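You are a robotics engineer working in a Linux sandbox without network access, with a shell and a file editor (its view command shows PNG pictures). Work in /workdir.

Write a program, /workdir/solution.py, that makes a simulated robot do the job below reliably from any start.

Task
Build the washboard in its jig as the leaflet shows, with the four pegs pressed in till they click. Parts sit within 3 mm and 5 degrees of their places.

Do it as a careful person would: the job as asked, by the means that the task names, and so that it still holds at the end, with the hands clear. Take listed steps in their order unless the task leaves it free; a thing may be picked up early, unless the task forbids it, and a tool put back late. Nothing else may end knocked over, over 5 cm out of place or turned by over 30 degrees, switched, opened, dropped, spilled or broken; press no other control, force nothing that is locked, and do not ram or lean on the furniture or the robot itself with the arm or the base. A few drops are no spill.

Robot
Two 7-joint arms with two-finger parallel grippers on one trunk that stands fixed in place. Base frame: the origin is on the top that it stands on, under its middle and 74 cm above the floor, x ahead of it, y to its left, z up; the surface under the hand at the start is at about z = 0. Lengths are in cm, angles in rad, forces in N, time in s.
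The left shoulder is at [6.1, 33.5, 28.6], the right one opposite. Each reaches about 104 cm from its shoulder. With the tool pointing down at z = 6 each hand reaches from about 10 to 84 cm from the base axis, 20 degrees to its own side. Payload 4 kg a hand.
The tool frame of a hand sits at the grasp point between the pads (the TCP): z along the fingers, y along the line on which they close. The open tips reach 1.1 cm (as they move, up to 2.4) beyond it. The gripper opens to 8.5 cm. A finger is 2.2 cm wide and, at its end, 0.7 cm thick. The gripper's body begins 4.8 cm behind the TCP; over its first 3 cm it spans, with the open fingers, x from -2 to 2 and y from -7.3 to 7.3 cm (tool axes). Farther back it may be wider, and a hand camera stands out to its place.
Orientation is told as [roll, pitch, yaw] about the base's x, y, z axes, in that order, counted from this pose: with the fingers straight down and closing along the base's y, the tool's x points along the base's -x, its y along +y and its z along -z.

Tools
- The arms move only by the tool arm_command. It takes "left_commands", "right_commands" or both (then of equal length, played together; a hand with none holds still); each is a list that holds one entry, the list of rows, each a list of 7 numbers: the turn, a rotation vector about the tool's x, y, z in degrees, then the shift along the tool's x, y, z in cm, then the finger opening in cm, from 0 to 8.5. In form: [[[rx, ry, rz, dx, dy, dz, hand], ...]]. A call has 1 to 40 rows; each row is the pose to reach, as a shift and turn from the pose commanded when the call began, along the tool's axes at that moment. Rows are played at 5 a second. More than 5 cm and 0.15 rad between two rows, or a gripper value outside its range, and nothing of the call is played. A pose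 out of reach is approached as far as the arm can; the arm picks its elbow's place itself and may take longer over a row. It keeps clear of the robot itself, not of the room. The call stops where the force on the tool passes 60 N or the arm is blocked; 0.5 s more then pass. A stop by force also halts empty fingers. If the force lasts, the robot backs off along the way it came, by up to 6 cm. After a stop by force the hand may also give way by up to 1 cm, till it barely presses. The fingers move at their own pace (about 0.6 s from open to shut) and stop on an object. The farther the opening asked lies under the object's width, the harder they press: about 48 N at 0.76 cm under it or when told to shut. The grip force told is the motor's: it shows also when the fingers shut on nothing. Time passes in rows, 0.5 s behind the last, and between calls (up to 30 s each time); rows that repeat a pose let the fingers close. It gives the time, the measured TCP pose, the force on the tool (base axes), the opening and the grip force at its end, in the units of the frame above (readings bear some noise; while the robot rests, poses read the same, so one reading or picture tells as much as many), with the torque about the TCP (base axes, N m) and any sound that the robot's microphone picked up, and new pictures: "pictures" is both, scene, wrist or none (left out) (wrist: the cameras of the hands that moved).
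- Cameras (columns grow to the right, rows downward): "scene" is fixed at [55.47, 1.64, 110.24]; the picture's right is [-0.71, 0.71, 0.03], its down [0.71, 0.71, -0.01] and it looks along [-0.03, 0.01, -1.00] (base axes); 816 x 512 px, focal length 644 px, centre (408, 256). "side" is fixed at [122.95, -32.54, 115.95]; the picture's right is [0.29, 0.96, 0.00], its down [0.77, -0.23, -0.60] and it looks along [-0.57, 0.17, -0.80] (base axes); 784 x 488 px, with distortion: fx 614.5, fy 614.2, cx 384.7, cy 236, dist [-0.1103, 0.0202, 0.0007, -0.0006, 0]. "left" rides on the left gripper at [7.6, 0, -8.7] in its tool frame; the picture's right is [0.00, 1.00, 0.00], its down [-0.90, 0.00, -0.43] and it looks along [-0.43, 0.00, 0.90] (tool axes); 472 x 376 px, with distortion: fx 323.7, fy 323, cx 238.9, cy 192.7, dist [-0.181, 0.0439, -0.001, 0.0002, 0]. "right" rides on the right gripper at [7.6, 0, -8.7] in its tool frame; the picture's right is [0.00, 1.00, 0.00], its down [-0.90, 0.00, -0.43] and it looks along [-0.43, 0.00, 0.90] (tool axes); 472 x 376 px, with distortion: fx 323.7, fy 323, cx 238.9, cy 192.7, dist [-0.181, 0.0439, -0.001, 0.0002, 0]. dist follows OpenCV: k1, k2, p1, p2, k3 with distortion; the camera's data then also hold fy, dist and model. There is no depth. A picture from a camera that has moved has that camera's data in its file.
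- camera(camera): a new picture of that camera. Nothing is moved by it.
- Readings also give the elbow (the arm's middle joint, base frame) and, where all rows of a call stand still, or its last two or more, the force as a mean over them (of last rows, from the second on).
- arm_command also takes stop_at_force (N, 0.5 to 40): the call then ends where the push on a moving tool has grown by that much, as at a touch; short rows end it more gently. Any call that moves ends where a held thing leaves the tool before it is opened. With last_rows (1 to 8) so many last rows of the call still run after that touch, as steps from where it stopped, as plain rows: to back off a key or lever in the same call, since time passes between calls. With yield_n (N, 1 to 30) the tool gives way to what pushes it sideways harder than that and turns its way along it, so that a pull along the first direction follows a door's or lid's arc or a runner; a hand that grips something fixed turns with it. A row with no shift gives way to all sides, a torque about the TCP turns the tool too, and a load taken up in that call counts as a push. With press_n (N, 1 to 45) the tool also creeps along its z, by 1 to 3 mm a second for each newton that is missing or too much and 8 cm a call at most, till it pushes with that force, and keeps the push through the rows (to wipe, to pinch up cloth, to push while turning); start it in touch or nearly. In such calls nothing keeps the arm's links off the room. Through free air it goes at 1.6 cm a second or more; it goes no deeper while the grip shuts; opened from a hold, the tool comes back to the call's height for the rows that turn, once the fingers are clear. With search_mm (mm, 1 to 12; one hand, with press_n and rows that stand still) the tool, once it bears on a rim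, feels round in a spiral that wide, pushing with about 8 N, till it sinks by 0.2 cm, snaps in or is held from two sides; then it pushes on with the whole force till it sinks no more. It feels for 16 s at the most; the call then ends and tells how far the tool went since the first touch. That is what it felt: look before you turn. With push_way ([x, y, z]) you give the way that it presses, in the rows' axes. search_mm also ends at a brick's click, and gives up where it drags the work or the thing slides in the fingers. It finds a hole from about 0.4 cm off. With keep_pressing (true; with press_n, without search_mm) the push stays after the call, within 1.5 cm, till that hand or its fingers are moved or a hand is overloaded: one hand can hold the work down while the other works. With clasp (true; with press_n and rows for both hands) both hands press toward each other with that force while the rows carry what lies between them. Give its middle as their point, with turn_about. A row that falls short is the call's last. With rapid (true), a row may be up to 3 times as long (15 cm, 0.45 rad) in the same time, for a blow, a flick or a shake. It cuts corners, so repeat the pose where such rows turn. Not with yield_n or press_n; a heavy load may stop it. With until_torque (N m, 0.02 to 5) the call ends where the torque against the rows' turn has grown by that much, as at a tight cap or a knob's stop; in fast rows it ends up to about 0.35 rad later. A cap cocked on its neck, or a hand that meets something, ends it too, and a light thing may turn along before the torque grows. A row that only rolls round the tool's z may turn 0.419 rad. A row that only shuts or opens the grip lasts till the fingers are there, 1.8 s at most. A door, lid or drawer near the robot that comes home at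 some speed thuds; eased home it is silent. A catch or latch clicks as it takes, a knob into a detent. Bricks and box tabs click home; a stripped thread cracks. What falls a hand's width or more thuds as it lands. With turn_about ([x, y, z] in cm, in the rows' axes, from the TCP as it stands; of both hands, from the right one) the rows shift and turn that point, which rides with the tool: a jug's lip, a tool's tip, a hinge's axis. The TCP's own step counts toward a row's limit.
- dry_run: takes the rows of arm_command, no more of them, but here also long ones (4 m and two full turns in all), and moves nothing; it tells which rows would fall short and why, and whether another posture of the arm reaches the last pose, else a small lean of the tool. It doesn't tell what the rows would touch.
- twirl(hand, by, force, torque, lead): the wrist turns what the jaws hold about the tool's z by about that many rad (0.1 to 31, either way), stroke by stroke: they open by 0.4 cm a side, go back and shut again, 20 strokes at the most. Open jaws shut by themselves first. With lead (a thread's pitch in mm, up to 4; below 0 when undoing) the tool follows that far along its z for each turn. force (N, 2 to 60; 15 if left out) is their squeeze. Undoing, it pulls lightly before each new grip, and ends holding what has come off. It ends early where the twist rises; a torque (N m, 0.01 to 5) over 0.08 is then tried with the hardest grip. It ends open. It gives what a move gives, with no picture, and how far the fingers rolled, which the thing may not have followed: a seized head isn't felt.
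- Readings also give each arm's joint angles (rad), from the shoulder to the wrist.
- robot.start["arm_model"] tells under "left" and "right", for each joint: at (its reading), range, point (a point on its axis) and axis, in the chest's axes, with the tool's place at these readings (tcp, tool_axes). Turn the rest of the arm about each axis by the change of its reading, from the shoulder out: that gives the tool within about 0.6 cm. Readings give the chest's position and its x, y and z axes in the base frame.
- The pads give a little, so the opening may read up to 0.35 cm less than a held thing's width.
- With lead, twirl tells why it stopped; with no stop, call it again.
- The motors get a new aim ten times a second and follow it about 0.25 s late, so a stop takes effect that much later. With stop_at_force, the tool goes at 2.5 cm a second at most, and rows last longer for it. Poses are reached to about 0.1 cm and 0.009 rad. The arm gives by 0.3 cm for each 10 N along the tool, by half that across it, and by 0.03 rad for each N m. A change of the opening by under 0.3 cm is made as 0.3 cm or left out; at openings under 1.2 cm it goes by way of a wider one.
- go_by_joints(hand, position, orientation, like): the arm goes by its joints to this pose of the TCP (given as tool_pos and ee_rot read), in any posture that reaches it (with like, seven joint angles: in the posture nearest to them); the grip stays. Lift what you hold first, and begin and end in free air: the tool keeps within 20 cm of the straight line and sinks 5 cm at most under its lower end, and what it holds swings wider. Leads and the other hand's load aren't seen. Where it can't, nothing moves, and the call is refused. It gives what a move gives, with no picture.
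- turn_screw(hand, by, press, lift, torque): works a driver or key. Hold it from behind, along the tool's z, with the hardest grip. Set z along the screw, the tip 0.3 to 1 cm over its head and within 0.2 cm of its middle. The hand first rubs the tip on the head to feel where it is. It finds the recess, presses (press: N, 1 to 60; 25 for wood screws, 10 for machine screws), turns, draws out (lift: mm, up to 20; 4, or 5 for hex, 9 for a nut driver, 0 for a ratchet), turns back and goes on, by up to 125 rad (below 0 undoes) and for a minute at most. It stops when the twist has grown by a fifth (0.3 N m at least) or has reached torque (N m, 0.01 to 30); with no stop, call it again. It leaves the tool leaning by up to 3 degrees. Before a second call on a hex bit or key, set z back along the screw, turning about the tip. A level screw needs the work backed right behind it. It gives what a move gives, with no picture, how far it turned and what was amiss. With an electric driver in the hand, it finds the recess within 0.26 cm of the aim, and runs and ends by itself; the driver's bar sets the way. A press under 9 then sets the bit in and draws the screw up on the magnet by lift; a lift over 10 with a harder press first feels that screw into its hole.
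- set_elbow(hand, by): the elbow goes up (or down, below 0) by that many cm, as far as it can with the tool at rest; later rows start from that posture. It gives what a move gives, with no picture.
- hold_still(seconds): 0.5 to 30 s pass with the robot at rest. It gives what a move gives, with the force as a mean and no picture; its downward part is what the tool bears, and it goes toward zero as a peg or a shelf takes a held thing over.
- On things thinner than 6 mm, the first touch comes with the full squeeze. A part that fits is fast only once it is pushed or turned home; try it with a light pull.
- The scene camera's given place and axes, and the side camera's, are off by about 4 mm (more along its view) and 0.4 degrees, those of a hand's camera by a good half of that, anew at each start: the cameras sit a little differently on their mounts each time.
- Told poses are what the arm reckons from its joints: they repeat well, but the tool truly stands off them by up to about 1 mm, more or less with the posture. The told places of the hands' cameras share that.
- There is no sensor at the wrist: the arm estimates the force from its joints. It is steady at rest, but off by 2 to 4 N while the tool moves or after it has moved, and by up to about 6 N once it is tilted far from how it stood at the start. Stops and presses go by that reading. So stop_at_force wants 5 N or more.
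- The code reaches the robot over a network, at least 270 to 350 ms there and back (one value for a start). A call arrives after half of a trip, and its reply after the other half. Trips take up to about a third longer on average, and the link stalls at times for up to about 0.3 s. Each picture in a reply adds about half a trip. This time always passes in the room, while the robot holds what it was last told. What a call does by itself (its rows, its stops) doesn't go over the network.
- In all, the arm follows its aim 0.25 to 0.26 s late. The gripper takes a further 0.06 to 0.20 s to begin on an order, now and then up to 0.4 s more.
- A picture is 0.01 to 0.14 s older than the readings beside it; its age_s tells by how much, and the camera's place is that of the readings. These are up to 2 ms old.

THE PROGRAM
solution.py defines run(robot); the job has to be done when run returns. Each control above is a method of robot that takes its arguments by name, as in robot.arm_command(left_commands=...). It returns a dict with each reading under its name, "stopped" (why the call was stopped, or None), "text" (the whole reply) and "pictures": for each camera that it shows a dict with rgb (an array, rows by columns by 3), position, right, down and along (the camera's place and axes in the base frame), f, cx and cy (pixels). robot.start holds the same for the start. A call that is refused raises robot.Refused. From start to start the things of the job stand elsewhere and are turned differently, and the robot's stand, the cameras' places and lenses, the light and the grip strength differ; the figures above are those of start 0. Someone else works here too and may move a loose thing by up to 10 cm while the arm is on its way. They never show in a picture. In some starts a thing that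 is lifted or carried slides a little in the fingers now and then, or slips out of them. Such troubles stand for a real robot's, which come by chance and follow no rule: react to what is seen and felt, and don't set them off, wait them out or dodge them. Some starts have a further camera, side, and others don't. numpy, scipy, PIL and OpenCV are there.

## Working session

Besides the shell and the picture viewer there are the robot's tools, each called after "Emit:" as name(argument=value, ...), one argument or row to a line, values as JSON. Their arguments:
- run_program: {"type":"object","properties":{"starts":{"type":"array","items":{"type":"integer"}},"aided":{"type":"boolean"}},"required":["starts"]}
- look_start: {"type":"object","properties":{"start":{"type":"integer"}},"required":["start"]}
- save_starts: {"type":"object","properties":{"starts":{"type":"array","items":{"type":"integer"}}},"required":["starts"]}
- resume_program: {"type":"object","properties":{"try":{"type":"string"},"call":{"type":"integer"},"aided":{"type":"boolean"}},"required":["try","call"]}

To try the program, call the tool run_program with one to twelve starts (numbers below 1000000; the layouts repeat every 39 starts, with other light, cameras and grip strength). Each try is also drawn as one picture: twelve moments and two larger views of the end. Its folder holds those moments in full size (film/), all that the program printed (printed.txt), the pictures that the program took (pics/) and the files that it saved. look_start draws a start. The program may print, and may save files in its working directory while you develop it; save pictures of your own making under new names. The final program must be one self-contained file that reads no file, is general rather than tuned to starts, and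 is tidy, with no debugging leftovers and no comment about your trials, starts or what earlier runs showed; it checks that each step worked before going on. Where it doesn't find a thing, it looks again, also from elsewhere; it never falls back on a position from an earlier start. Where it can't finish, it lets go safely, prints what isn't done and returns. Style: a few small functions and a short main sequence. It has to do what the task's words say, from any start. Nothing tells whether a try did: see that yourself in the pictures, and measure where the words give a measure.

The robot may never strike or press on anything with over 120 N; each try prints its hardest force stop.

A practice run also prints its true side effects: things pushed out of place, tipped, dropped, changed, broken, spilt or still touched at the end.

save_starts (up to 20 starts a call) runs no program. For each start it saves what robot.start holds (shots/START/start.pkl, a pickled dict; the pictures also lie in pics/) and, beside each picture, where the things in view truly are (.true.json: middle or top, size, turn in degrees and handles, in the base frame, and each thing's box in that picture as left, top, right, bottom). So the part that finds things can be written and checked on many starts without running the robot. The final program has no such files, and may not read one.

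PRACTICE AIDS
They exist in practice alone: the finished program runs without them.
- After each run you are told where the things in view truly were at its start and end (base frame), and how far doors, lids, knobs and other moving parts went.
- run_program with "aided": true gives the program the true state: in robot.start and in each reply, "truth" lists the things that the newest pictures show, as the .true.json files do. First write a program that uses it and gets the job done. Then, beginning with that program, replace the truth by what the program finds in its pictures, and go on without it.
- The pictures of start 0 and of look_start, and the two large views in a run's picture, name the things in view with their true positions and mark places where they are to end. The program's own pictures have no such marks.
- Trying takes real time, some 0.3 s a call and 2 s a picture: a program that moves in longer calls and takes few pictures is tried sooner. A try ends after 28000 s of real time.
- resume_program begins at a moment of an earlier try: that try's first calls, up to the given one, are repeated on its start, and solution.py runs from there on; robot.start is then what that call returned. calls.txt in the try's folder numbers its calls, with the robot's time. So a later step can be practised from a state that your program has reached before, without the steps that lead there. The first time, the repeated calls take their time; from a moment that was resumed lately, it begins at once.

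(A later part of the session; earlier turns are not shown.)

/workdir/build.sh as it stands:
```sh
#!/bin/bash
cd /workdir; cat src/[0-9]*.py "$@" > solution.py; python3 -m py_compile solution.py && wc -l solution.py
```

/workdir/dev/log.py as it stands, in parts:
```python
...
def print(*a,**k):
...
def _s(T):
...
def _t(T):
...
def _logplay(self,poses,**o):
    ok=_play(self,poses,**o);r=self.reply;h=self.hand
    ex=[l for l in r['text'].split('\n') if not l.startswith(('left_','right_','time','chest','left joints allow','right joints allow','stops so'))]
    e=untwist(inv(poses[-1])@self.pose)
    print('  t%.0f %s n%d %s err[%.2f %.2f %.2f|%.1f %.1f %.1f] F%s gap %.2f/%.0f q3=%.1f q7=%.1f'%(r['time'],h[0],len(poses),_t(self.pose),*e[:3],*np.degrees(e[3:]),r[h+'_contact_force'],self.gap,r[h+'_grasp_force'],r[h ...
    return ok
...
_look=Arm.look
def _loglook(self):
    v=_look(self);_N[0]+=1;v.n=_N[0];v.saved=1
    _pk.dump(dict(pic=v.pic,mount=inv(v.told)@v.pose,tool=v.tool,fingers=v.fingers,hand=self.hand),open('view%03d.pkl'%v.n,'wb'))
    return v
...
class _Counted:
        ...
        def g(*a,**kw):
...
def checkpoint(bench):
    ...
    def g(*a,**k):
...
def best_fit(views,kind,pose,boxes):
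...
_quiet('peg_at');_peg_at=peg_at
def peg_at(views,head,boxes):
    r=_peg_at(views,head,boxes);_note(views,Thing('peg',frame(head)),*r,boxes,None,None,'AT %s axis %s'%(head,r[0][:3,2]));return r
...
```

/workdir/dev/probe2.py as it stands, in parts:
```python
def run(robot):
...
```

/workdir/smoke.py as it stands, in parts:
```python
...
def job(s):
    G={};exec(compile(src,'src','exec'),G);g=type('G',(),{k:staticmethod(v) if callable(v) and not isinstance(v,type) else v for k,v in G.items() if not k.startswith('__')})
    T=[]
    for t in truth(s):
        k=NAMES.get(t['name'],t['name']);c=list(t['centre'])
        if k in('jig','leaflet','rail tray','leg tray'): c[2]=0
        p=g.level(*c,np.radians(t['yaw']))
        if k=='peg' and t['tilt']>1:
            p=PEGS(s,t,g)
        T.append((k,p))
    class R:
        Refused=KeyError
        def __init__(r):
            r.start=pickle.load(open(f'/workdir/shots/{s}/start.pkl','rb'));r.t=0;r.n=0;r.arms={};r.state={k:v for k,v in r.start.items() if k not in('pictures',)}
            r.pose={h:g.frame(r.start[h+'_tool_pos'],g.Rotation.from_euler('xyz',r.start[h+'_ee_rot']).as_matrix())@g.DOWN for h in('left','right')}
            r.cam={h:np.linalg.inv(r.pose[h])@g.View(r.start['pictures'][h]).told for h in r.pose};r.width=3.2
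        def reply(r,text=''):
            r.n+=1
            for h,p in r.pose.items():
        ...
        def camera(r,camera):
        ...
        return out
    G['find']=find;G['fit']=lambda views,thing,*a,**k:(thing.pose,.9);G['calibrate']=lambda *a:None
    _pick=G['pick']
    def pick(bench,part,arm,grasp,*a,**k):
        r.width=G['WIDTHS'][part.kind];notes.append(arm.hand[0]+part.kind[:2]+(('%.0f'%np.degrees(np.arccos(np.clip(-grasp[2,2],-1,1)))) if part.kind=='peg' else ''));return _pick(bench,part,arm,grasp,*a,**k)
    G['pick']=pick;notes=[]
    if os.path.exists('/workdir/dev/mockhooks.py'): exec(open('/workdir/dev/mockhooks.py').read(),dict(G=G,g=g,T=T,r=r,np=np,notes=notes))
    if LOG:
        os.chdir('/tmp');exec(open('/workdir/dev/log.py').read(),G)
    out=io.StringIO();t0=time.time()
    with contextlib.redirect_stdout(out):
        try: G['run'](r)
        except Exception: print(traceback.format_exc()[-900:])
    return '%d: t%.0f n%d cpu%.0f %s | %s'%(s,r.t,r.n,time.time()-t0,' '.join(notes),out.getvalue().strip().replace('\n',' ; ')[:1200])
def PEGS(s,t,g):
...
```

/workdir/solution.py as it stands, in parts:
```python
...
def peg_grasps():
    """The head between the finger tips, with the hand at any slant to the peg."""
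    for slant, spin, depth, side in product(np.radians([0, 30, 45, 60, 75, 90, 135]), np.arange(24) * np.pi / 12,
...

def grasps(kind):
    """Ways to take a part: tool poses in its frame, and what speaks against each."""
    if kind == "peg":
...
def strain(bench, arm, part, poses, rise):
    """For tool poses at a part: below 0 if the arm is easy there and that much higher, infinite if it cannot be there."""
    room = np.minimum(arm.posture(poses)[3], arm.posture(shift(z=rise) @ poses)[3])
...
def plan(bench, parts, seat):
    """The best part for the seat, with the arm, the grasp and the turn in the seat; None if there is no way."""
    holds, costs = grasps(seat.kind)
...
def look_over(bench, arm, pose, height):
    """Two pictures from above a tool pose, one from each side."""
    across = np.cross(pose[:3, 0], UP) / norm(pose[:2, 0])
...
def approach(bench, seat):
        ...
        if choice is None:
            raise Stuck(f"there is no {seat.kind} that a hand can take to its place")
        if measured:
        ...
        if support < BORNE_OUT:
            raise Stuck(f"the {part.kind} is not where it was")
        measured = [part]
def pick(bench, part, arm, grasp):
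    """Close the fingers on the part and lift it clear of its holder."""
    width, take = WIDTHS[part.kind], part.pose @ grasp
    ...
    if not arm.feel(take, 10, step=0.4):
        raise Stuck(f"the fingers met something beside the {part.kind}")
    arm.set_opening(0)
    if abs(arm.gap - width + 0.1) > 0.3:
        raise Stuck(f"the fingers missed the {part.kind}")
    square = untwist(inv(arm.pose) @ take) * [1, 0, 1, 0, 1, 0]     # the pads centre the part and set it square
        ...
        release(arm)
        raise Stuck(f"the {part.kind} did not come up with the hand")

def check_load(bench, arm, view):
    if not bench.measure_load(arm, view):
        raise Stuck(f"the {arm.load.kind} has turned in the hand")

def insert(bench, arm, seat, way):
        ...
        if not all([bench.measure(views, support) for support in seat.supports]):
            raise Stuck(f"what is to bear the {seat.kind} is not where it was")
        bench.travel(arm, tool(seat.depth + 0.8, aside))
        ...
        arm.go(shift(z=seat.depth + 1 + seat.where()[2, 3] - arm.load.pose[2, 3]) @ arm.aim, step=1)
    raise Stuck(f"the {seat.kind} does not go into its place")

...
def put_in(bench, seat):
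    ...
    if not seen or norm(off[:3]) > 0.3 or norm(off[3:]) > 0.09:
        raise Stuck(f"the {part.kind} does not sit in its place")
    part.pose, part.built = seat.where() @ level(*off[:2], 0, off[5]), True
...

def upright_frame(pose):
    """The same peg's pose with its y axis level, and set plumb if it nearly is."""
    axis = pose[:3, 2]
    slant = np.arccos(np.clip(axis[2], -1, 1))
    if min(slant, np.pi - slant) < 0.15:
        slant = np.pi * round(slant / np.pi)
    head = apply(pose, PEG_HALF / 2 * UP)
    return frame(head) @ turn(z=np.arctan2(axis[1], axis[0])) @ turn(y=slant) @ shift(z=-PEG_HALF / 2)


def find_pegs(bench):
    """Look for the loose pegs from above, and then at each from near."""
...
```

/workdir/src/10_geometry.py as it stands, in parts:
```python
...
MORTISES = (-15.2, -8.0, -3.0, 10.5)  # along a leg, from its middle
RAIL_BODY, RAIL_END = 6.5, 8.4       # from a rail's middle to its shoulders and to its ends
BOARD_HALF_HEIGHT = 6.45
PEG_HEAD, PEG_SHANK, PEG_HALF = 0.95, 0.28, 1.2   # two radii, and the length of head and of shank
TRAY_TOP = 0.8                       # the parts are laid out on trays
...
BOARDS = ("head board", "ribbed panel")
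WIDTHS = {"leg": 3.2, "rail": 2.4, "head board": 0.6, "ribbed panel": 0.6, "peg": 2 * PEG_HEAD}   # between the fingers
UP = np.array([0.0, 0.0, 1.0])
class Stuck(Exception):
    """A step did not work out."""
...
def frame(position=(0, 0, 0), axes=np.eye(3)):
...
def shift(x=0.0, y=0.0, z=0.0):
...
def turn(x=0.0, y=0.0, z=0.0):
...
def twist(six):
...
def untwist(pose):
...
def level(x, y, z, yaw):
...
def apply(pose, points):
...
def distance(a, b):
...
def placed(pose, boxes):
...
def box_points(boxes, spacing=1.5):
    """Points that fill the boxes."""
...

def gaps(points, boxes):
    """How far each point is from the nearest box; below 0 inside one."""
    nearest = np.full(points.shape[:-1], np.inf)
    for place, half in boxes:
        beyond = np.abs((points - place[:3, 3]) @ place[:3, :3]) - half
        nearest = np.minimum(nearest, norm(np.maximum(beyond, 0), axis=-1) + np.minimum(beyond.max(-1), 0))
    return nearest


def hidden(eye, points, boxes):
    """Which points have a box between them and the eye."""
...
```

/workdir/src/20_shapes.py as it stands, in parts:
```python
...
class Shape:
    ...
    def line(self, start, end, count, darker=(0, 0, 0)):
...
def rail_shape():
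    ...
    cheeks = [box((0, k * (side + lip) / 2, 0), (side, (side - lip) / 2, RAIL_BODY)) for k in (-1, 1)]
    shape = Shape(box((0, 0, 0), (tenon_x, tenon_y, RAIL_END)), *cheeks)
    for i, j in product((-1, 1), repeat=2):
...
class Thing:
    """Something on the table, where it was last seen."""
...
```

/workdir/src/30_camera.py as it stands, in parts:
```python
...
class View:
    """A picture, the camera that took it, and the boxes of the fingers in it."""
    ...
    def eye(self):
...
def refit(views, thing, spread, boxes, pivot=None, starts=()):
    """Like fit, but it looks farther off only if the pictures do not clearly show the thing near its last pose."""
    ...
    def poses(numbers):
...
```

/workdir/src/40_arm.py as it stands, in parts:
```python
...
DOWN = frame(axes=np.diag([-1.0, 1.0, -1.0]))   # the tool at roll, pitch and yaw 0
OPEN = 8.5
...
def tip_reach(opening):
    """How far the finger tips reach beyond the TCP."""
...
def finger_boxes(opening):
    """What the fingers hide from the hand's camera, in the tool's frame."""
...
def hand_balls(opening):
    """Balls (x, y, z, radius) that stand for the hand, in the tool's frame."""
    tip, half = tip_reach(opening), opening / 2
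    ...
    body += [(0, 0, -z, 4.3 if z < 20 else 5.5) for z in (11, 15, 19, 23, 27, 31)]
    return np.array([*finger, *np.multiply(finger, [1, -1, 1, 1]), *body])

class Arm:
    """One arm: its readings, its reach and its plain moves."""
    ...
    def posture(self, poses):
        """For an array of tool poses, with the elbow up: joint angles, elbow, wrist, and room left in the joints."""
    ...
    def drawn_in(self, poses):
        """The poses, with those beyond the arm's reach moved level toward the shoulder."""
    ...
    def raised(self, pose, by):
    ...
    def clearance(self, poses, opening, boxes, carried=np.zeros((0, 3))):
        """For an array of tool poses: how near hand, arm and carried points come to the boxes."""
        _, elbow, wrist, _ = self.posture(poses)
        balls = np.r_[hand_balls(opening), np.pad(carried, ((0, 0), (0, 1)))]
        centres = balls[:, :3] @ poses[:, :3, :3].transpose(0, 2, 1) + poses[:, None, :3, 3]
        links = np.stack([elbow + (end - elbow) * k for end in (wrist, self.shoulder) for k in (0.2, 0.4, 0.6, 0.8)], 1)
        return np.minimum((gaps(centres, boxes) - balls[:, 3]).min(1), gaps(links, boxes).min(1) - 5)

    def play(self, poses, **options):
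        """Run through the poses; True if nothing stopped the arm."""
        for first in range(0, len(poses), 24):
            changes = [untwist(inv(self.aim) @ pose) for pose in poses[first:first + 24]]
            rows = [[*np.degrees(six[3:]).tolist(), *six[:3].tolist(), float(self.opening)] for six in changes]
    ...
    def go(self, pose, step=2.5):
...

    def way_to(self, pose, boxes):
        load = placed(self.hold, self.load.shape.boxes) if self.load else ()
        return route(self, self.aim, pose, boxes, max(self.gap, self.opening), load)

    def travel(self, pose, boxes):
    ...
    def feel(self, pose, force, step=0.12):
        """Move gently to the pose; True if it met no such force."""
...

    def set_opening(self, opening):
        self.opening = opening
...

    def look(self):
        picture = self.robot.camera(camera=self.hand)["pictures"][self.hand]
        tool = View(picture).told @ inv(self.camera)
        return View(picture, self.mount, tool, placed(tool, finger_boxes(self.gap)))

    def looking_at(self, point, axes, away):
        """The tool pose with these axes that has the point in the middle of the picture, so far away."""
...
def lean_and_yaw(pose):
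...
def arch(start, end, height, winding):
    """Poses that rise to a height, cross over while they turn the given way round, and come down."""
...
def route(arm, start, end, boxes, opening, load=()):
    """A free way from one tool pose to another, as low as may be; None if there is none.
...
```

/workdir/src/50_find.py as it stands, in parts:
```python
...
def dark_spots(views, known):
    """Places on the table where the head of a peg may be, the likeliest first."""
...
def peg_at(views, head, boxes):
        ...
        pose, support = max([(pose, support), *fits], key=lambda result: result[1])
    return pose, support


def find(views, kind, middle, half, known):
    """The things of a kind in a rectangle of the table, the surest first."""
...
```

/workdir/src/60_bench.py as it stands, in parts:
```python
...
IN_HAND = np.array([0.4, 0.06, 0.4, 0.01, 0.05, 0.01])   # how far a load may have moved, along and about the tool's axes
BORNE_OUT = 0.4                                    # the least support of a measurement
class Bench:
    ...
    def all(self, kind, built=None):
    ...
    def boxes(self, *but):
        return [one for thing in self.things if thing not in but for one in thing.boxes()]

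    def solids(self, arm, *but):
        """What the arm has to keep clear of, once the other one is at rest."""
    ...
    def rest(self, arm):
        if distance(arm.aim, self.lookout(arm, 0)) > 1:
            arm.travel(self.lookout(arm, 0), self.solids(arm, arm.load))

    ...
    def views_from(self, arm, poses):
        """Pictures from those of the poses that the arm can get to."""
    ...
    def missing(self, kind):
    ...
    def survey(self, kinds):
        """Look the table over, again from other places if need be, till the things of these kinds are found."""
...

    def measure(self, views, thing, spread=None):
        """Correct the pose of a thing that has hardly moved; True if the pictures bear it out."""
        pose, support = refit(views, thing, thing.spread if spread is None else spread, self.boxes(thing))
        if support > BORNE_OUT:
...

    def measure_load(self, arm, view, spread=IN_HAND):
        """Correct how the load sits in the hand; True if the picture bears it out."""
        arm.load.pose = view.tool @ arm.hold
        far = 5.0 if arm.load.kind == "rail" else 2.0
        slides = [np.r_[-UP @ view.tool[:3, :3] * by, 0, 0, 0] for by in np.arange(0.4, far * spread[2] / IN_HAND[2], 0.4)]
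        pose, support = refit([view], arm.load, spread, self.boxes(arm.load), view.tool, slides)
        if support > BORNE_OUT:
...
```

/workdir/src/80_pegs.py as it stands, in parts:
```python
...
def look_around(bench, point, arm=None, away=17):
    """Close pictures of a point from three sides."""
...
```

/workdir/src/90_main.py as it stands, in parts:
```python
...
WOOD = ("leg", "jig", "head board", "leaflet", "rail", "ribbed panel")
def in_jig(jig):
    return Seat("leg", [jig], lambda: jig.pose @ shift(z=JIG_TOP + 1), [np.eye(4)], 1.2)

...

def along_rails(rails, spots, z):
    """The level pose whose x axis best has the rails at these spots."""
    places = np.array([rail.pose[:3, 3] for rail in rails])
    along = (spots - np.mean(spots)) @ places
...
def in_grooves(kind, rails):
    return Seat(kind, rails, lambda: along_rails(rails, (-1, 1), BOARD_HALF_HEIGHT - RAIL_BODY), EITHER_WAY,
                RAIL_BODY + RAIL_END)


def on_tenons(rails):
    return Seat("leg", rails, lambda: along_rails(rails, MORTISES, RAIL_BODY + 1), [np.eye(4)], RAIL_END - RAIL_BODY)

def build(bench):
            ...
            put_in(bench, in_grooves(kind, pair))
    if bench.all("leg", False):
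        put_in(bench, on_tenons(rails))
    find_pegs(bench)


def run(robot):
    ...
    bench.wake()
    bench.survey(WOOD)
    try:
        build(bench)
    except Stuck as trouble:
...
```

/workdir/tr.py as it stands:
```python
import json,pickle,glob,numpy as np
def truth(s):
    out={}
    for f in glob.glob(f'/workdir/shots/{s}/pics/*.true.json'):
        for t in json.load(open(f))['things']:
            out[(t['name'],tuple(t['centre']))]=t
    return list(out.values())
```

```bash
cd /workdir
grep -h "leg BEST\|STOCK leg" runs/018_start7/log.txt runs/018_start22/log.txt; python3 - <<'E'
import re
def sub(f,a,b,n=1):
    s=open(f).read();assert s.count(a)>=1,(f,a);open(f,'w').write(s.replace(a,b) if n==0 else s.replace(a,b,n))
sub('src/40_arm.py','''    def set_opening(self, opening):''','''    def settle(self, pose, tips):
        """Hover at the pose, with the tips (points in the tool's frame) as exactly over their places as may be.

        The arm leaves out very small steps, so each correction is made by way of a larger one.
        """
        places, aim = apply(pose, tips), pose
        about = frame(places.mean(0))
        levers = np.cross(UP, places - places.mean(0))
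        for tolerance in np.linspace(0.02, 0.05, 7):
            if not self.play([*line(self.aim, about @ level(0, 0, 0.5, 0.03) @ inv(about) @ aim, 2), aim, aim]):
                raise Stuck(f"the {self.hand} arm was stopped over its place")
            miss = (places - apply(self.pose, tips)) * [1, 1, 0]
            if norm(miss, axis=1).max() < tolerance:
                return
            yaw = np.sum(levers * miss) / (np.sum(levers ** 2) + 20)
            aim = about @ level(*0.7 * miss.mean(0), 0.7 * yaw) @ inv(about) @ aim

    def set_opening(self, opening):''')
sub('src/40_arm.py','''    def look(self):
        picture = self.robot.camera(camera=self.hand)["pictures"][self.hand]
        tool = View(picture).told @ inv(self.camera)
        return View(picture, self.mount, tool, placed(tool, finger_boxes(self.gap)))
''','''    def look(self, at_load=False):
        picture = self.robot.camera(camera=self.hand)["pictures"][self.hand]
        tool = View(picture).told @ inv(self.camera)
        in_front = [*finger_boxes(self.gap), *([] if at_load else self.load_boxes())]
        return View(picture, self.mount, tool, placed(tool, in_front))
''')
sub('src/40_arm.py','''    def way_to(self, pose, boxes):
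        load = placed(self.hold, self.load.shape.boxes) if self.load else ()
        return route(self, self.aim, pose, boxes, max(self.gap, self.opening), load)
''','''    def load_boxes(self):
        return placed(self.hold, self.load.shape.boxes) if self.load else []

    def way_to(self, pose, boxes):
        return route(self, self.aim, pose, boxes, max(self.gap, self.opening), self.load_boxes())
''')
sub('src/60_bench.py','''        return [one for thing in self.things if thing not in but for one in thing.boxes()]''',
'''        but = [*but, *(arm.load for arm in self.arms)]
        return [one for thing in self.things if thing not in but for one in thing.boxes()]''')
sub('src/60_bench.py','self.solids(arm, arm.load)','self.solids(arm)',0)
sub('src/60_bench.py','''    def measure_load(self, arm, view, spread=IN_HAND):
        """Correct how the load sits in the hand; True if the picture bears it out."""
        arm.load.pose''','''    def measure_load(self, arm, spread=IN_HAND):
        """Correct how the load sits in the hand; True if a picture bears it out."""
        view = arm.look(at_load=True)
        arm.load.pose''')
sub('src/60_bench.py','refit([view], arm.load, spread, self.boxes(arm.load), view.tool, slides)','refit([view], arm.load, spread, self.boxes(), view.tool, slides)')
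E
cat > src/70_work.py <<'E'
# ---------------------------------------------------------------- moving a part

SPARE = 1.2                                        # how much wider than a part the fingers are beside it
EITHER_WAY = [np.eye(4), turn(z=np.pi)]
FEET = {"leg": 1.0, "rail": RAIL_END, "peg": PEG_HALF, **dict.fromkeys(BOARDS, BOARD_HALF_HEIGHT)}   # below the origin


class Seat:
    """A place for a part.

    supports are the things that bear it, and where() gives its pose on them; turns fit as well as
    that pose. It goes in by depth, and meets the supports at spots along its x.
    """

    def __init__(self, kind, supports, where, turns, depth, spots=(0,)):
        self.kind, self.supports, self.where, self.turns, self.depth = kind, supports, where, turns, depth
        self.spots = spots
        self.feet = np.array([(x, 0, -FEET[kind]) for x in spots])


def peg_grasps():
    """The head between the finger tips, with the hand at any slant to the peg."""
    for slant, spin, depth, side in product(np.radians([0, 30, 45, 60, 75, 90, 135]), np.arange(24) * np.pi / 12,
                                            (0.3, 0.45, 0.7), (-0.3, 0, 0.3)):
        for way in EITHER_WAY[:1 + (slant > 0)]:
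            tips = shift(z=PEG_HALF / 2) @ turn(z=spin) @ turn(y=slant) @ DOWN @ shift(side, z=depth)
            yield tips @ way, 0.3 * min(slant, 0.5) + 0.5 * (0.7 - depth) + 0.2 * abs(side)


def grasps(kind):
    """Ways to take a part: tool poses in its frame, and what speaks against each."""
    if kind == "peg":
        ways = list(peg_grasps())
    elif kind == "leg":
        ways = [(shift(x, z=z) @ way @ DOWN, 0.1 * abs(x) + z)
                for x, z, way in product((0, -1.5, 1.5, -3, 3), (-0.6, -0.3, 0), EITHER_WAY)]
    else:
        z = RAIL_END - 5.6 if kind == "rail" else BOARD_HALF_HEIGHT - 3.4
        ways = [(shift(z=z) @ way @ DOWN @ turn(y=tilt), abs(tilt)) for way in EITHER_WAY for tilt in (0, -0.25, 0.25)]
    tips, costs = map(np.array, zip(*ways))
    return tips @ shift(z=-tip_reach(WIDTHS[kind])), costs


def strain(bench, arm, part, poses, rise):
    """For tool poses at a part: below 0 if the arm is easy there and that much higher, infinite if it cannot be there."""
    room = np.minimum(arm.posture(poses)[3], arm.posture(shift(z=rise) @ poses)[3])
    free, able = np.zeros(len(poses)), (room > 0) & (poses[:, 2, 2] < 0.05)
    if able.any():
        free[able] = arm.clearance(poses[able], WIDTHS[part.kind] + SPARE, bench.solids(arm, part))
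    return np.where(free > 0.05, -np.minimum(room, 0.5) - np.minimum(free, 0.2), np.inf)


def plan(bench, parts, seat):
    """The best part for the seat, with the arm, the grasp and the turn in the seat; None if there is no way."""
    holds, costs = grasps(seat.kind)
    goals = seat.where() @ np.array(seat.turns)
    best, least = None, np.inf
    for part, arm in product(parts, bench.arms):
        taking = costs + strain(bench, arm, part, part.pose @ holds, 4)
        for k in np.argsort(taking)[:np.isfinite(taking).sum()]:
            if taking[k] - 0.7 >= least:
                break
            total = taking[k] + strain(bench, arm, part, goals @ holds[k], seat.depth + 1)
            if seat.kind == "rail":
                foot = apply(seat.where(), [(x, 0, -4.5) for x in (-1.3, 1.3)])
                total += [hidden(eye + 2 * UP, foot, bench.boxes(part)).mean() for eye in (goals @ holds[k] @ arm.camera)[:, :3, 3]]
            ends = shift(z=4) @ part.pose @ holds[k], shift(z=seat.depth + 1) @ goals[total.argmin()] @ holds[k]
            if total.min() < least and route(arm, *ends, bench.solids(arm, part), WIDTHS[part.kind],
                                             placed(inv(holds[k]), part.shape.boxes)):
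                best, least = (part, arm, holds[k], seat.turns[total.argmin()]), total.min()
    return best


def look_over(bench, arm, pose, height):
    """Two pictures from above a tool pose, one from each side."""
    across = pose[:3, 1] * [1, 1, 0] / norm(pose[:2, 1])
    sides = [arm.raised(frame(side * across) @ pose, height) for side in (-4, 4)]
    return bench.views_from(arm, sorted(sides, key=lambda side: distance(side, arm.aim)))


def look_at_seat(bench, arm, seat, tool):
    """Pictures of the spots of a seat, which the load is to reach at this tool pose."""
    height = seat.depth + (5 if seat.kind == "rail" else 3)
    if len(seat.spots) == 1:
        return look_over(bench, arm, tool, height)
    spots = sorted(apply(seat.where(), seat.feet), key=lambda spot: norm(spot - arm.aim[:3, 3]))
    shifts = [(spot - apply(tool, (4, 0, 0))) * [1, 1, 0] for spot in spots]
    return [view for by in shifts for view in look_over(bench, arm, frame(by) @ tool, height)]


def look_at_part(bench, arm, part, grasp):
    """Measure a loose part from near."""
    if part.kind == "peg":
        head = apply(part.pose, PEG_HALF / 2 * UP)
        pose, support = peg_at(look_around(bench, head, [arm]), head, bench.boxes(part))
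    else:
        arm.opening = 6.5
        pose, support = best_fit(look_over(bench, arm, part.pose @ grasp, 9), part.kind, part.pose, bench.boxes(part))
    if support < BORNE_OUT:
        raise Stuck(f"the {part.kind} is not where it was")
    part.pose = pose


def approach(bench, seat, parts):
    """Choose one of the parts for the seat, and go and measure it; gives the plan for it, if there is one."""
    choice = plan(bench, parts, seat)
    if choice:
        part, arm, grasp, _ = choice
        look_at_part(bench, arm, part, grasp)
        return plan(bench, [part], seat)


def pick(bench, part, arm, grasp):
    """Close the fingers on the part and lift it clear of its holder."""
    width, take = WIDTHS[part.kind], part.pose @ grasp
    arm.opening = width + SPARE
    bench.travel(arm, arm.raised(take, 3 if part.kind == "peg" else 7))
    if not bench.measure([arm.look()], part, level_only=True):
        raise Stuck(f"the {part.kind} is not where it was")
    take = part.pose @ grasp
    if not arm.feel(take, 10, step=0.4):
        raise Stuck(f"the fingers met something beside the {part.kind}")
    arm.set_opening(0)
    if abs(arm.gap - width + 0.1) > 0.3:
        raise Stuck(f"the fingers missed the {part.kind}")
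    square = untwist(inv(arm.pose) @ take) * [1, 0, 1, 0, 1, 0]     # the pads centre the part and set it square
    arm.load, arm.hold = part, twist(square) @ inv(grasp)
    bench.measure_load(arm, IN_HAND * [1, 1, 0.05, 1, 0.05, 1])
    low = arm.aim, part.pose[2, 3]
    if not (arm.feel(shift(z=4) @ arm.aim, 30, step=0.5) and bench.measure_load(arm) and part.pose[2, 3] > low[1] + 3):
        arm.feel(low[0], 8, step=0.3)
        release(arm)
        raise Stuck(f"the {part.kind} did not come up with the hand")


def check_load(bench, arm):
    if not bench.measure_load(arm):
        raise Stuck(f"the {arm.load.kind} has turned in the hand")


def height_in(seat, arm):
    """How far the load is above its place, at the foot where it is highest."""
    return (apply(arm.pose @ arm.hold, seat.feet) - apply(seat.where(), seat.feet))[:, 2].max()


def lower(bench, arm, seat, height, force, step):
    """Feel straight down till the load is at this height above its place; True if it got there."""
    arm.feel(shift(z=height - 0.1 - height_in(seat, arm)) @ arm.aim, force, step)
    check_load(bench, arm)
    return height_in(seat, arm) < height + 0.25


def pecks(seat, ring):
    """Small changes of a seat's pose to try in turn: none, then those on a ring."""
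    pitch = ring * (0.06 if seat.kind == "peg" else 0.1)
    shifts = [shift(pitch * np.cos(angle), pitch * np.sin(angle)) for angle in np.linspace(0, 2 * np.pi, 4 * ring + 3)[1:]]
    turns = [turn(z=side * 2 * pitch / np.ptp(seat.spots)) for side in (-1, 1) if len(seat.spots) > 1]
    return [np.eye(4), *turns, *shifts] if ring else [np.eye(4)] * 2


def insert(bench, arm, seat, way):
    """Lower the load into its seat; if it catches, lift it and try again, later on a little to one side."""
    def tool(height, peck=np.eye(4)):
        return shift(z=height) @ seat.where() @ peck @ way @ inv(arm.hold)

    entry = max(0, seat.depth - (2.5 if seat.kind in BOARDS else 0.5))
    for ring in (0, 1, 2):
        views = look_at_seat(bench, arm, seat, tool(0))
        if not all([bench.measure(views, support) for support in seat.supports]):
            raise Stuck(f"what is to bear the {seat.kind} is not where it was")
        check_load(bench, arm)
        bench.travel(arm, tool(seat.depth + 0.8))
        check_load(bench, arm)
        for peck in pecks(seat, ring):
            arm.settle(tool(seat.depth + 0.25, peck), apply(arm.hold, seat.feet))
            if lower(bench, arm, seat, entry, 8, 0.1) and (not entry or lower(bench, arm, seat, 0, 18, 0.3)):
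                return
            arm.go(shift(z=seat.depth + 0.8 - height_in(seat, arm)) @ arm.aim, step=1)
    raise Stuck(f"the {seat.kind} does not go into its place")


def release(arm):
    part, arm.load = arm.load, None
    arm.set_opening(WIDTHS[part.kind] + SPARE)
    arm.go(shift(z=6) @ arm.aim)


def put_in(bench, seat):
    """Bring a loose part into the seat and see that it sits."""
    choice = approach(bench, seat, bench.all(seat.kind, False))
    if not choice:
        raise Stuck(f"there is no {seat.kind} that a hand can take to its place")
    part, arm, grasp, way = choice
    pick(bench, part, arm, grasp)
    insert(bench, arm, seat, way)
    release(arm)
    part.pose, arm.opening = seat.where(), 6.5
    views = look_over(bench, arm, arm.aim, 3)
    seen = bench.measure(views, part, (0.05 if part.kind in BOARDS else 0.3, 0.3, 0.2, 0.01, 0.01, 0.05))
    off = untwist(inv(seat.where()) @ part.pose)
    if not seen or norm(off[:3]) > 0.3 or norm(off[3:]) > 0.09:
        raise Stuck(f"the {part.kind} does not sit in its place")
    part.pose, part.built = seat.where() @ level(*off[:2], 0, off[5]), True
E
```

```text
  STOCK leg False [66.95 0.06 1.68 | 7.4 9.4 85.4]
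  STOCK leg False [57.04 -2.68 1.81 | -0.2 0.2 93.9]
    fit#1 leg BEST views [11, 12] sup 0.85 -> [57.09 -2.63 1.79 | 0.4 0.5 93.8] delta [0.05 -0.05 -0.02 | 0.6 -0.1 -0.1]
  STOCK leg False [60.56 -2.04 1.94 | 1.0 -0.8 -88.9]
  STOCK leg False [66.19 4.91 1.60 | -14.2 14.4 -89.7]
    fit#1 leg BEST views [11, 12] sup 0.93 -> [60.64 -2.15 1.76 | -0.6 0.7 -89.0] delta [0.12 0.08 -0.18 | -2.0 -0.1 -0.0]
```

```bash
cd /workdir && python3 - <<'E'
def sub(f,a,b,n=1):
    s=open(f).read();assert s.count(a)>=1,(f,a);open(f,'w').write(s.replace(a,b) if n==0 else s.replace(a,b,n))
sub('src/70_work.py','''    if not bench.measure([arm.look()], part, level_only=True):''','''    if not bench.measure([arm.look()], part, (0.5, 0.5, 0.003, 0.001, 0.001, 0.03), frame(part.pose[:3, 3])):''')
sub('src/70_work.py','''    check_load(bench, arm)
    return height_in''','''    bench.measure_load(arm)
    return height_in''')
sub('src/60_bench.py','''    def measure(self, views, thing, spread=None):''','''    def measure(self, views, thing, spread=None, pivot=None):''')
sub('src/60_bench.py','''else spread, self.boxes(thing))''','''else spread, self.boxes(thing), pivot)''')
sub('src/20_shapes.py','(tenon_x, tenon_y, RAIL_END)), *cheeks','(tenon_x, tenon_y, RAIL_END - 0.05)), *cheeks')
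sub('src/50_find.py','''    return pose, support


def find(''','''    return upright_frame(pose), support


def find(''')
sub('src/50_find.py','''def peg_at(''','''def upright_frame(pose):
    """The same peg's pose with its y axis level, and set plumb if it nearly is."""
    axis = pose[:3, 2]
    slant = np.arccos(np.clip(axis[2], -1, 1))
    if min(slant, np.pi - slant) < 0.15:
        slant = np.pi * round(slant / np.pi)
    head = apply(pose, PEG_HALF / 2 * UP)
    return frame(head) @ turn(z=np.arctan2(axis[1], axis[0])) @ turn(y=slant) @ shift(z=-PEG_HALF / 2)


def peg_at(''')
sub('src/70_work.py','''def look_at_seat(''','''def look_around(bench, point, arms, away=17):
    """Close pictures of a point from three sides."""
    options = []
    for arm in arms:
        poses = np.array([arm.looking_at(point, way @ DOWN, away) for way in AROUND])
        room = np.where(arm.clearance(poses, OPEN, bench.solids(arm)) > 1, arm.posture(poses)[3], -1)
        options.append((np.minimum(room, 0.5).sum(), arm, poses[room > 0]))
    _, arm, poses = max(options, key=lambda option: option[0])
    if len(poses) < 3:
        return look_around(bench, point, bench.arms, away + 6) if away < 30 else []
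    poses = poses[np.argsort(arm.posture(poses)[0][:, 6])]
    arm.opening = OPEN
    return bench.views_from(arm, poses[[int(len(poses) * share) for share in (0.2, 0.5, 0.8)]])


def look_at_seat(''')
sub('src/70_work.py','''EITHER_WAY = [np.eye(4), turn(z=np.pi)]
''','''EITHER_WAY = [np.eye(4), turn(z=np.pi)]
AROUND = [turn(z=yaw) for yaw in np.arange(24) * np.pi / 12]
''')
sub('src/90_main.py','[np.eye(4)], 1.2)','[np.eye(4)], 1.2, (-15, 15))')
sub('src/90_main.py','''    return Seat(kind, rails, lambda: along_rails(rails, (-1, 1), BOARD_HALF_HEIGHT - RAIL_BODY), EITHER_WAY,
                RAIL_BODY + RAIL_END)''','''    spots = np.array([-0.5, 0.5]) * distance(rails[0].pose, rails[1].pose)
    return Seat(kind, rails, lambda: lined_up(rails, spots, BOARD_HALF_HEIGHT - RAIL_BODY), EITHER_WAY,
                RAIL_BODY + RAIL_END, spots)''')
sub('src/90_main.py','''def along_rails(rails, spots, z):
    """The level pose whose x axis best has the rails at these spots."""
    places = np.array([rail.pose[:3, 3] for rail in rails])''','''def lined_up(things, spots, z):
    """The level pose, z higher than the things, whose x axis best has them at these spots."""
    places = np.array([thing.pose[:3, 3] for thing in things])''')
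sub('src/90_main.py','''def on_tenons(rails):
    return Seat("leg", rails, lambda: along_rails(rails, MORTISES, RAIL_BODY + 1), [np.eye(4)], RAIL_END - RAIL_BODY)''','''def on_tenons(holes):
    depth = RAIL_END - RAIL_BODY
    return Seat("leg", holes, lambda: lined_up(holes, MORTISES, 1 - depth), [np.eye(4)], depth, MORTISES)''')
sub('src/90_main.py','''    if bench.all("leg", False):
        put_in(bench, on_tenons(rails))
    find_pegs(bench)
''','''    holes = [Thing("hole", rail.pose @ shift(z=RAIL_END)) for rail in rails]
    if bench.all("leg", False):
        put_in(bench, on_tenons(holes))
    if not bench.all("peg", False):
        find_pegs(bench)
    for hole in holes[len(bench.all("peg", True)):]:
        put_peg(bench, hole)
''')
sub('src/90_main.py','''    bench.survey(WOOD)
''','''    bench.survey(WOOD)
    bench.rack = np.mean([rail.pose[:3, 3] for rail in bench.all("rail")], axis=0)
''')
E
cat > src/80_pegs.py <<'E'
# ---------------------------------------------------------------- pegs

STARTED = 0.6                                      # how far the fingers put a peg into its hole


def find_pegs(bench):
    """Look for the loose pegs from above, and then at each from near."""
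    views = bench.survey(("rail tray", "leg tray"))
    for tray in bench.all("rail tray"):
        if apply(inv(tray.pose), bench.rack)[0] > 0:
            tray.pose = tray.pose @ turn(z=np.pi)
    looked = []
    for spot in dark_spots(views, bench.boxes(*bench.all("rail tray"), *bench.all("leg tray"))):
        if bench.missing("peg") and all(norm(spot - other) > 1.8 for other in looked):
            pose, support = peg_at(look_around(bench, spot, bench.arms), spot, bench.boxes())
            looked.append(spot)
            if support > 0.55:
                bench.things.append(Thing("peg", pose))
                looked.append(apply(pose, PEG_HALF / 2 * UP))


def in_hole(hole):
    return Seat("peg", [hole], lambda: hole.pose @ shift(z=PEG_HALF - STARTED), AROUND, STARTED)


def on_tray(tray):
    """A peg lying in the middle of an empty tray."""
    turns = [yaw @ turn(y=np.pi / 2) @ spin for yaw, spin in product(AROUND[::3], AROUND)]
    return Seat("peg", [tray], lambda: tray.pose @ shift(z=TRAY_TOP + PEG_HEAD), turns, 0)


def lay_out(bench):
    """Lay a peg that no hand can take to its hole on the leg tray, where it can be taken from any side."""
    seat = on_tray(*bench.all("leg tray"))
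    choice = approach(bench, seat, bench.all("peg", False))
    if not choice:
        raise Stuck("there is no peg that a hand can take")
    peg, arm, grasp, way = choice
    pick(bench, peg, arm, grasp)
    goal = seat.where() @ way @ inv(arm.hold)
    bench.travel(arm, shift(z=2) @ goal)
    arm.feel(goal, 6)
    release(arm)


def press(bench, peg):
    """Press a peg home with the shut fingers."""
    top = apply(peg.pose, PEG_HALF * UP)
    poses = frame(top + (tip_reach(0) + 1) * UP) @ np.array(AROUND) @ DOWN
    arm = min(bench.arms, key=lambda one: distance(one.aim, peg.pose))
    room = np.minimum(arm.posture(poses)[3], 0.5) - 0.1 * norm(poses[:, :3, 0] - arm.aim[:3, 0], axis=1)
    above = poses[room.argmax()]
    arm.opening = 0
    bench.travel(arm, shift(z=2) @ above)
    arm.go(above)
    arm.feel(shift(z=-2.5) @ above, 6)
    for force in (10, 18, 26, 34, 45):
        arm.play([arm.aim] * 10, press_n=force)
    arm.go(shift(z=4) @ above)


def put_peg(bench, hole):
    seat = in_hole(hole)
    for _ in range(3):
        choice = approach(bench, seat, bench.all("peg", False))
        if choice:
            break
        lay_out(bench)
    else:
        raise Stuck("there is no peg that a hand can take to its place")
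    peg, arm, grasp, way = choice
    pick(bench, peg, arm, grasp)
    insert(bench, arm, seat, way)
    release(arm)
    press(bench, peg)
    peg.pose, peg.built = hole.pose @ shift(z=0.1), True
    bench.measure(look_around(bench, apply(peg.pose, PEG_HALF / 2 * UP), [arm]), peg, (0.3, 0.3, 0.3, 0.01, 0.01, 0.001))


E
python3 - <<'E'
def sub(f,a,b,n=1):
    s=open(f).read();assert s.count(a)>=1,(f,a);open(f,'w').write(s.replace(a,b) if n==0 else s.replace(a,b,n))
f='/workdir/dev/log.py'
sub(f,'''def _loglook(self):
    v=_look(self);''','''def _loglook(self,*a,**k):
    v=_look(self,*a,**k);''')
sub(f,"F%s gap","F%s T%s gap");sub(f,"r[h+'_contact_force'],","r[h+'_contact_force'],r[h+'_ft_torque'],")
open(f,'a').write('''_put_peg=put_peg
def put_peg(bench,*a,**k):
    checkpoint(bench);print('#### put_peg');return _put_peg(bench,*a,**k)
_settle=Arm.settle
def _logsettle(self,pose,tips):
    _settle(self,pose,tips);print('    settled miss',(apply(self.pose,tips)-apply(pose,tips))[[0,-1]].ravel(),'feet',apply(self.pose,tips)[[0,-1]].ravel())
Arm.settle=_logsettle
_lower=lower
def lower(bench,arm,seat,height,*a):
    r=_lower(bench,arm,seat,height,*a);print('    LOWER',seat.kind,'to %.2f'%height,r,'heights',(apply(arm.pose@arm.hold,seat.feet)-apply(seat.where(),seat.feet))[:,2]);return r
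_pick=pick
def pick(bench,part,arm,grasp):
    print('    PICK',part.kind,arm.hand,'slant %.0f'%np.degrees(np.arccos(np.clip(-grasp[2,2],-1,1))),_s(part.pose),_t(part.pose@grasp));return _pick(bench,part,arm,grasp)
''')
E
python3 - <<'E'
def sub(f,a,b,n=1):
    s=open(f).read();assert s.count(a)>=1,(f,a);open(f,'w').write(s.replace(a,b) if n==0 else s.replace(a,b,n))
sub('/workdir/smoke.py',"""            p=PEGS(s,t,g)
""","""            p=PEGS(s,t,g)
        if k=='leg' and t['tilt']>3: p=p@g.turn(x=np.radians(t['tilt']))
""")
E
cat > dev/mockhooks.py <<'E'
_P=[p for k,p in T if k=='peg'];_B=[]
G['dark_spots']=lambda views,known:[g.apply(p,[0,0,.6]) for p in _P]
_bi=G['Bench'].__init__
def _binit(self,robot): _bi(self,robot);_B.append(self)
G['Bench'].__init__=_binit
def _peg_at(views,head,boxes):
    P=[t.pose for t in _B[0].all('peg')]+_P
    return G['upright_frame'](min(P,key=lambda p:round(np.linalg.norm(g.apply(p,[0,0,.6])-head),1))),.9
G['peg_at']=_peg_at
E
python3 smoke.py log 12; time python3 smoke.py | cut -c1-330
```

```text
12: t1058 n526 cpu152 lle rra rra rra rra lhe lri rle rpe0 rpe0 rpe30 rpe30 | 
Still running in the background as job /tmp/bash_jobs.1000/1d1d2d5d0a13 (pid 4292).src:599: UserWarning: Gimbal lock detected. Setting third angle to zero since it is not possible to uniquely determine all angles.
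```

```bash
cd /workdir && cat /tmp/bash_jobs.1000/1d1d2d5d0a13/stdout; kill -- -$(cat /tmp/bash_jobs.1000/1d1d2d5d0a13/pid); sleep 1; cat > /tmp/prof.py <<'E'
import sys;sys.argv=['x'];sys.path.insert(0,'/workdir')
import smoke,cProfile,pstats
cProfile.run('print(smoke.job(12))','/tmp/p.out');pstats.Stats('/tmp/p.out').sort_stats('cumtime').print_stats(22)
E
python3 /tmp/prof.py 2>&1 | cut -c1-150 | head -40
```

```text
12: t1058 n526 cpu152 lle rra rra rra rra lhe lri rle rpe0 rpe0 rpe30 rpe30 | 
12: t1058 n526 cpu131 lle rra rra rra rra lhe lri rle rpe0 rpe0 rpe30 rpe30 | 
Tue Dec 29 08:00:33 2026    /tmp/p.out

         18656714 function calls (18644257 primitive calls) in 130.997 seconds

   Ordered by: cumulative time
   List reduced from 1953 to 22 due to restriction <22>

   ncalls  tottime  percall  cumtime  percall filename:lineno(function)
    276/1    0.004    0.000  130.998  130.998 {built-in method builtins.exec}
        1    0.000    0.000  130.998  130.998 <string>:1(<module>)
        1    0.001    0.001  130.998  130.998 /workdir/smoke.py:10(job)
        1    0.000    0.000  130.566  130.566 src:1298(run)
        1    0.000    0.000  130.413  130.413 src:1278(build)
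       12    0.000    0.000  122.989   10.249 src:1068(approach)
        4    0.001    0.000  121.881   30.470 src:1229(put_peg)
       24    0.036    0.002  121.764    5.074 src:1002(plan)
     3745    0.454    0.000  113.729    0.030 src:586(clearance)
     7490   25.751    0.003  111.493    0.015 src:107(gaps)
      508    0.174    0.000  109.846    0.216 src:692(route)
  1091925   81.223    0.000   81.223    0.000 {method 'reduce' of 'numpy.ufunc' objects}
   463540    0.202    0.000   58.101    0.000 {method 'max' of 'numpy.ndarray' objects}
      699    0.057    0.000   18.630    0.027 src:993(strain)
     5691    1.664    0.000   10.017    0.002 src:681(arch)
       50    0.003    0.000    7.873    0.157 src:897(views_from)
        8    0.001    0.000    7.616    0.952 src:1152(put_in)
      281    0.002    0.000    7.567    0.027 src:624(way_to)
       34    0.001    0.000    5.892    0.173 src:1023(look_over)
       12    0.000    0.000    5.408    0.451 src:1125(insert)
```

```bash
cd /workdir && python3 - <<'E'
def sub(f,a,b,n=1):
    s=open(f).read();assert s.count(a)>=1,(f,a);open(f,'w').write(s.replace(a,b) if n==0 else s.replace(a,b,n))
sub('src/10_geometry.py','''def gaps(points, boxes):
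    """How far each point is from the nearest box; below 0 inside one."""
    nearest = np.full(points.shape[:-1], np.inf)
    for place, half in boxes:
        beyond = np.abs((points - place[:3, 3]) @ place[:3, :3]) - half
        nearest = np.minimum(nearest, norm(np.maximum(beyond, 0), axis=-1) + np.minimum(beyond.max(-1), 0))
    return nearest
''','''def beyond(points, place, half):
    """How far each point is from a box; below 0 inside it."""
    x, y, z = np.moveaxis(np.abs((points - place[:3, 3]) @ place[:3, :3]) - half, -1, 0)
    outside = np.sqrt(np.maximum(x, 0) ** 2 + np.maximum(y, 0) ** 2 + np.maximum(z, 0) ** 2)
    return outside + np.minimum(np.maximum(np.maximum(x, y), z), 0)


def gaps(centres, radii, boxes, enough=2.0):
    """For each row of balls: how near it comes to the boxes, up to a gap that is enough."""
    nearest, middles = np.full(len(centres), enough), centres.mean(1)
    sizes = (norm(centres - middles[:, None], axis=2) + radii).max(1)
    for one in boxes:
        near = beyond(middles, *one) < sizes + nearest
        if near.any():
            nearest[near] = np.minimum(nearest[near], (beyond(centres[near], *one) - radii).min(1))
    return nearest
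''')
sub('src/40_arm.py','''    """Balls (x, y, z, radius) that stand for the hand, in the tool's frame."""''','''    """Balls (x, y, z, radius) that stand for the fingers and for the rest of the hand, in the tool's frame."""''')
sub('src/40_arm.py','''    return np.array([*finger, *np.multiply(finger, [1, -1, 1, 1]), *body])''','''    return np.r_[finger, np.multiply(finger, [1, -1, 1, 1])], np.array(body)''')
sub('src/40_arm.py','''        balls = np.r_[hand_balls(opening), np.pad(carried, ((0, 0), (0, 1)))]
        centres = balls[:, :3] @ poses[:, :3, :3].transpose(0, 2, 1) + poses[:, None, :3, 3]
        links = np.stack([elbow + (end - elbow) * k for end in (wrist, self.shoulder) for k in (0.2, 0.4, 0.6, 0.8)], 1)
        return np.minimum((gaps(centres, boxes) - balls[:, 3]).min(1), gaps(links, boxes).min(1) - 5)
''','''        links = np.stack([elbow + (end - elbow) * k for end in (wrist, self.shoulder) for k in (0.2, 0.4, 0.6, 0.8)], 1)
        free = gaps(links, 5, boxes)
        for balls in filter(len, (*hand_balls(opening), np.pad(carried, ((0, 0), (0, 1))))):
            centres = balls[:, :3] @ poses[:, :3, :3].transpose(0, 2, 1) + poses[:, None, :3, 3]
            free = np.minimum(free, gaps(centres, balls[:, 3], boxes))
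        return free
''')
E
grep -n "gaps(" src/*.py; cat > /tmp/dbg.py <<'E'
import sys;sys.argv=['x'];sys.path.insert(0,'/workdir')
import smoke
smoke.src+='''
_route=route;_n=[0]
def route(arm,start,end,boxes,opening,load=()):
    r=_route(arm,start,end,boxes,opening,load)
    if r is None and _n[0]<400:
        _n[0]+=1
        if _n[0]%25==1:
            import sys
            o=[]
            for h in (26,32,40):
              for w in (0,1,-1):
                P=arm.drawn_in(arch(start,end,h,w));c=arm.clearance(P,opening,boxes,box_points(load));o.append('%.1f/%.1f@%d/%d'%(arm.posture(P)[3].min(),c.min(),c.argmin(),len(c)))
            print(arm.hand,start[:3,3].round(1),np.round(lean_and_yaw(start)[1],1),end[:3,3].round(1),np.round(lean_and_yaw(end)[1],1),lean_and_yaw(end)[0].round(1),' '.join(o),file=sys.stderr)
    return r
'''
print(smoke.job(12))
E
python3 /tmp/dbg.py 2>&1 | cut -c1-260
```

```text
src/10_geometry.py:114:def gaps(centres, radii, boxes, enough=2.0):
src/40_arm.py:97:        free = gaps(links, 5, boxes)
src/40_arm.py:100:            free = np.minimum(free, gaps(centres, balls[:, 3], boxes))
left [58.9 -0.6  7.5] 1.6 [50.  16.   7.9] 1.6 [0. 0. 0.] 0.4/0.4@20/24 -0.3/0.4@61/65 -0.3/0.4@61/65 0.3/0.4@24/28 -0.3/0.4@65/69 -0.3/0.4@65/69 0.3/0.4@31/35 -0.3/0.4@72/76 -0.3/0.4@72/76
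left [ 45.6 -29.2   8.6] 2.9 [46.5 -5.5 22.5] 0.8 [-0.4  0.4  0. ] 0.5/-4.0@5/33 -0.3/-4.0@5/49 -0.3/-4.5@10/81 0.2/-4.0@6/38 -0.3/-4.0@6/54 -0.3/-4.8@17/86 0.2/-4.0@5/45 -0.3/-4.0@5/61 -0.3/-4.0@5/93
left [ 45.6 -28.7   8.4] -0.8 [45.3 -6.7 22.3] 0.8 [ 0.4 -0.4  0. ] 0.0/-0.0@7/28 -0.3/-0.3@27/77 -0.3/-0.0@7/52 -0.0/-1.3@9/32 -0.3/-1.9@11/81 -0.3/-1.3@9/56 -0.0/-1.8@9/39 -0.3/-1.8@9/88 -0.3/-1.8@9/63
left [ 45.5 -29.4   8.7] 3.1 [46.5 -5.5 22.6] 0.8 [-0.4  0.4  0. ] 0.1/-4.9@3/35 -0.3/-4.9@3/47 -0.3/-5.8@11/83 0.1/-4.9@4/40 -0.3/-4.9@4/52 -0.3/-4.9@4/88 0.1/-4.9@3/46 -0.3/-4.9@3/58 -0.3/-4.9@3/94
left [ 45.7 -29.1   8.6] -0.5 [46.5 -5.5 22.5] -2.4 [-0.4  0.4  0. ] -0.3/-0.6@6/30 0.3/-0.6@6/50 -0.3/-0.6@8/78 -0.3/-1.3@9/35 0.3/-2.1@12/55 -0.3/-1.3@9/83 -0.3/-3.5@10/42 0.2/-3.5@10/62 -0.3/-3.5@10/90
left [ 39.  -29.6   8.4] -2.9 [46.7  8.2 22.3] 0.8 [-0.4  0.4  0. ] 0.0/-4.8@6/38 -0.3/-4.8@6/46 -0.3/-6.0@11/87 0.0/-5.0@6/42 -0.3/-5.0@6/50 -0.3/-5.0@6/91 0.0/-4.9@6/49 -0.3/-4.9@6/57 -0.3/-4.9@6/98
left [ 39.2 -29.4   8.6] 3.1 [46.5  8.  22.5] 0.8 [-0.4  0.4  0. ] 0.3/-4.9@6/35 -0.3/-4.9@6/47 -0.3/-5.1@9/83 0.2/-4.9@6/40 -0.3/-4.9@6/52 -0.3/-5.0@13/88 0.1/-4.9@6/47 -0.3/-4.9@6/59 -0.3/-4.9@6/95
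left [ 38.5 -29.8   8. ] -2.9 [46.7  8.8 21.9] 1.0 [-0.9  0.5  0. ] 0.1/-2.5@8/44 -0.3/-2.4@7/56 -0.3/-2.5@8/92 0.0/-2.5@10/49 -0.3/-2.5@7/61 -0.3/-4.7@18/97 0.0/-3.2@11/55 -0.3/-3.2@11/67 -0.3/-3.9@25/103
12: t1058 n526 cpu42 lle rra rra rra rra lhe lri rle rpe0 rpe0 rpe30 rpe30 | 
```

```bash
cd /workdir && time python3 smoke.py 7 22 5 17 2>&1 | cut -c1-400; python3 smoke.py log 0 2>&1 | cut -c1-400; ./build.sh dev/log.py
```

```text
7: t461 n252 cpu2 lle rra rra rra rra lhe lri | there is no leg that a hand can take to its place
22: t1021 n503 cpu25 lle rra rra rra rra lhe lri rle rpe0 rpe30 rpe135 lpe75 | there is no peg that a hand can take
5: t931 n479 cpu16 lle rra rra rra rra rhe rri rle rpe0 rpe0 rpe90 rpe75 | there is no peg that a hand can take
17: t1011 n501 cpu34 lle rra rra rra rra lhe lri rle rpe30 rpe75 rpe90 lpe75 | there is no peg that a hand can take
0: t1020 n516 cpu15 lle rra rra rra rra rhe rri rle rpe0 rpe0 rpe75 rpe75 | 
1424 solution.py
real	0m52.614s
user	1m16.933s
sys	0m0.317s
```

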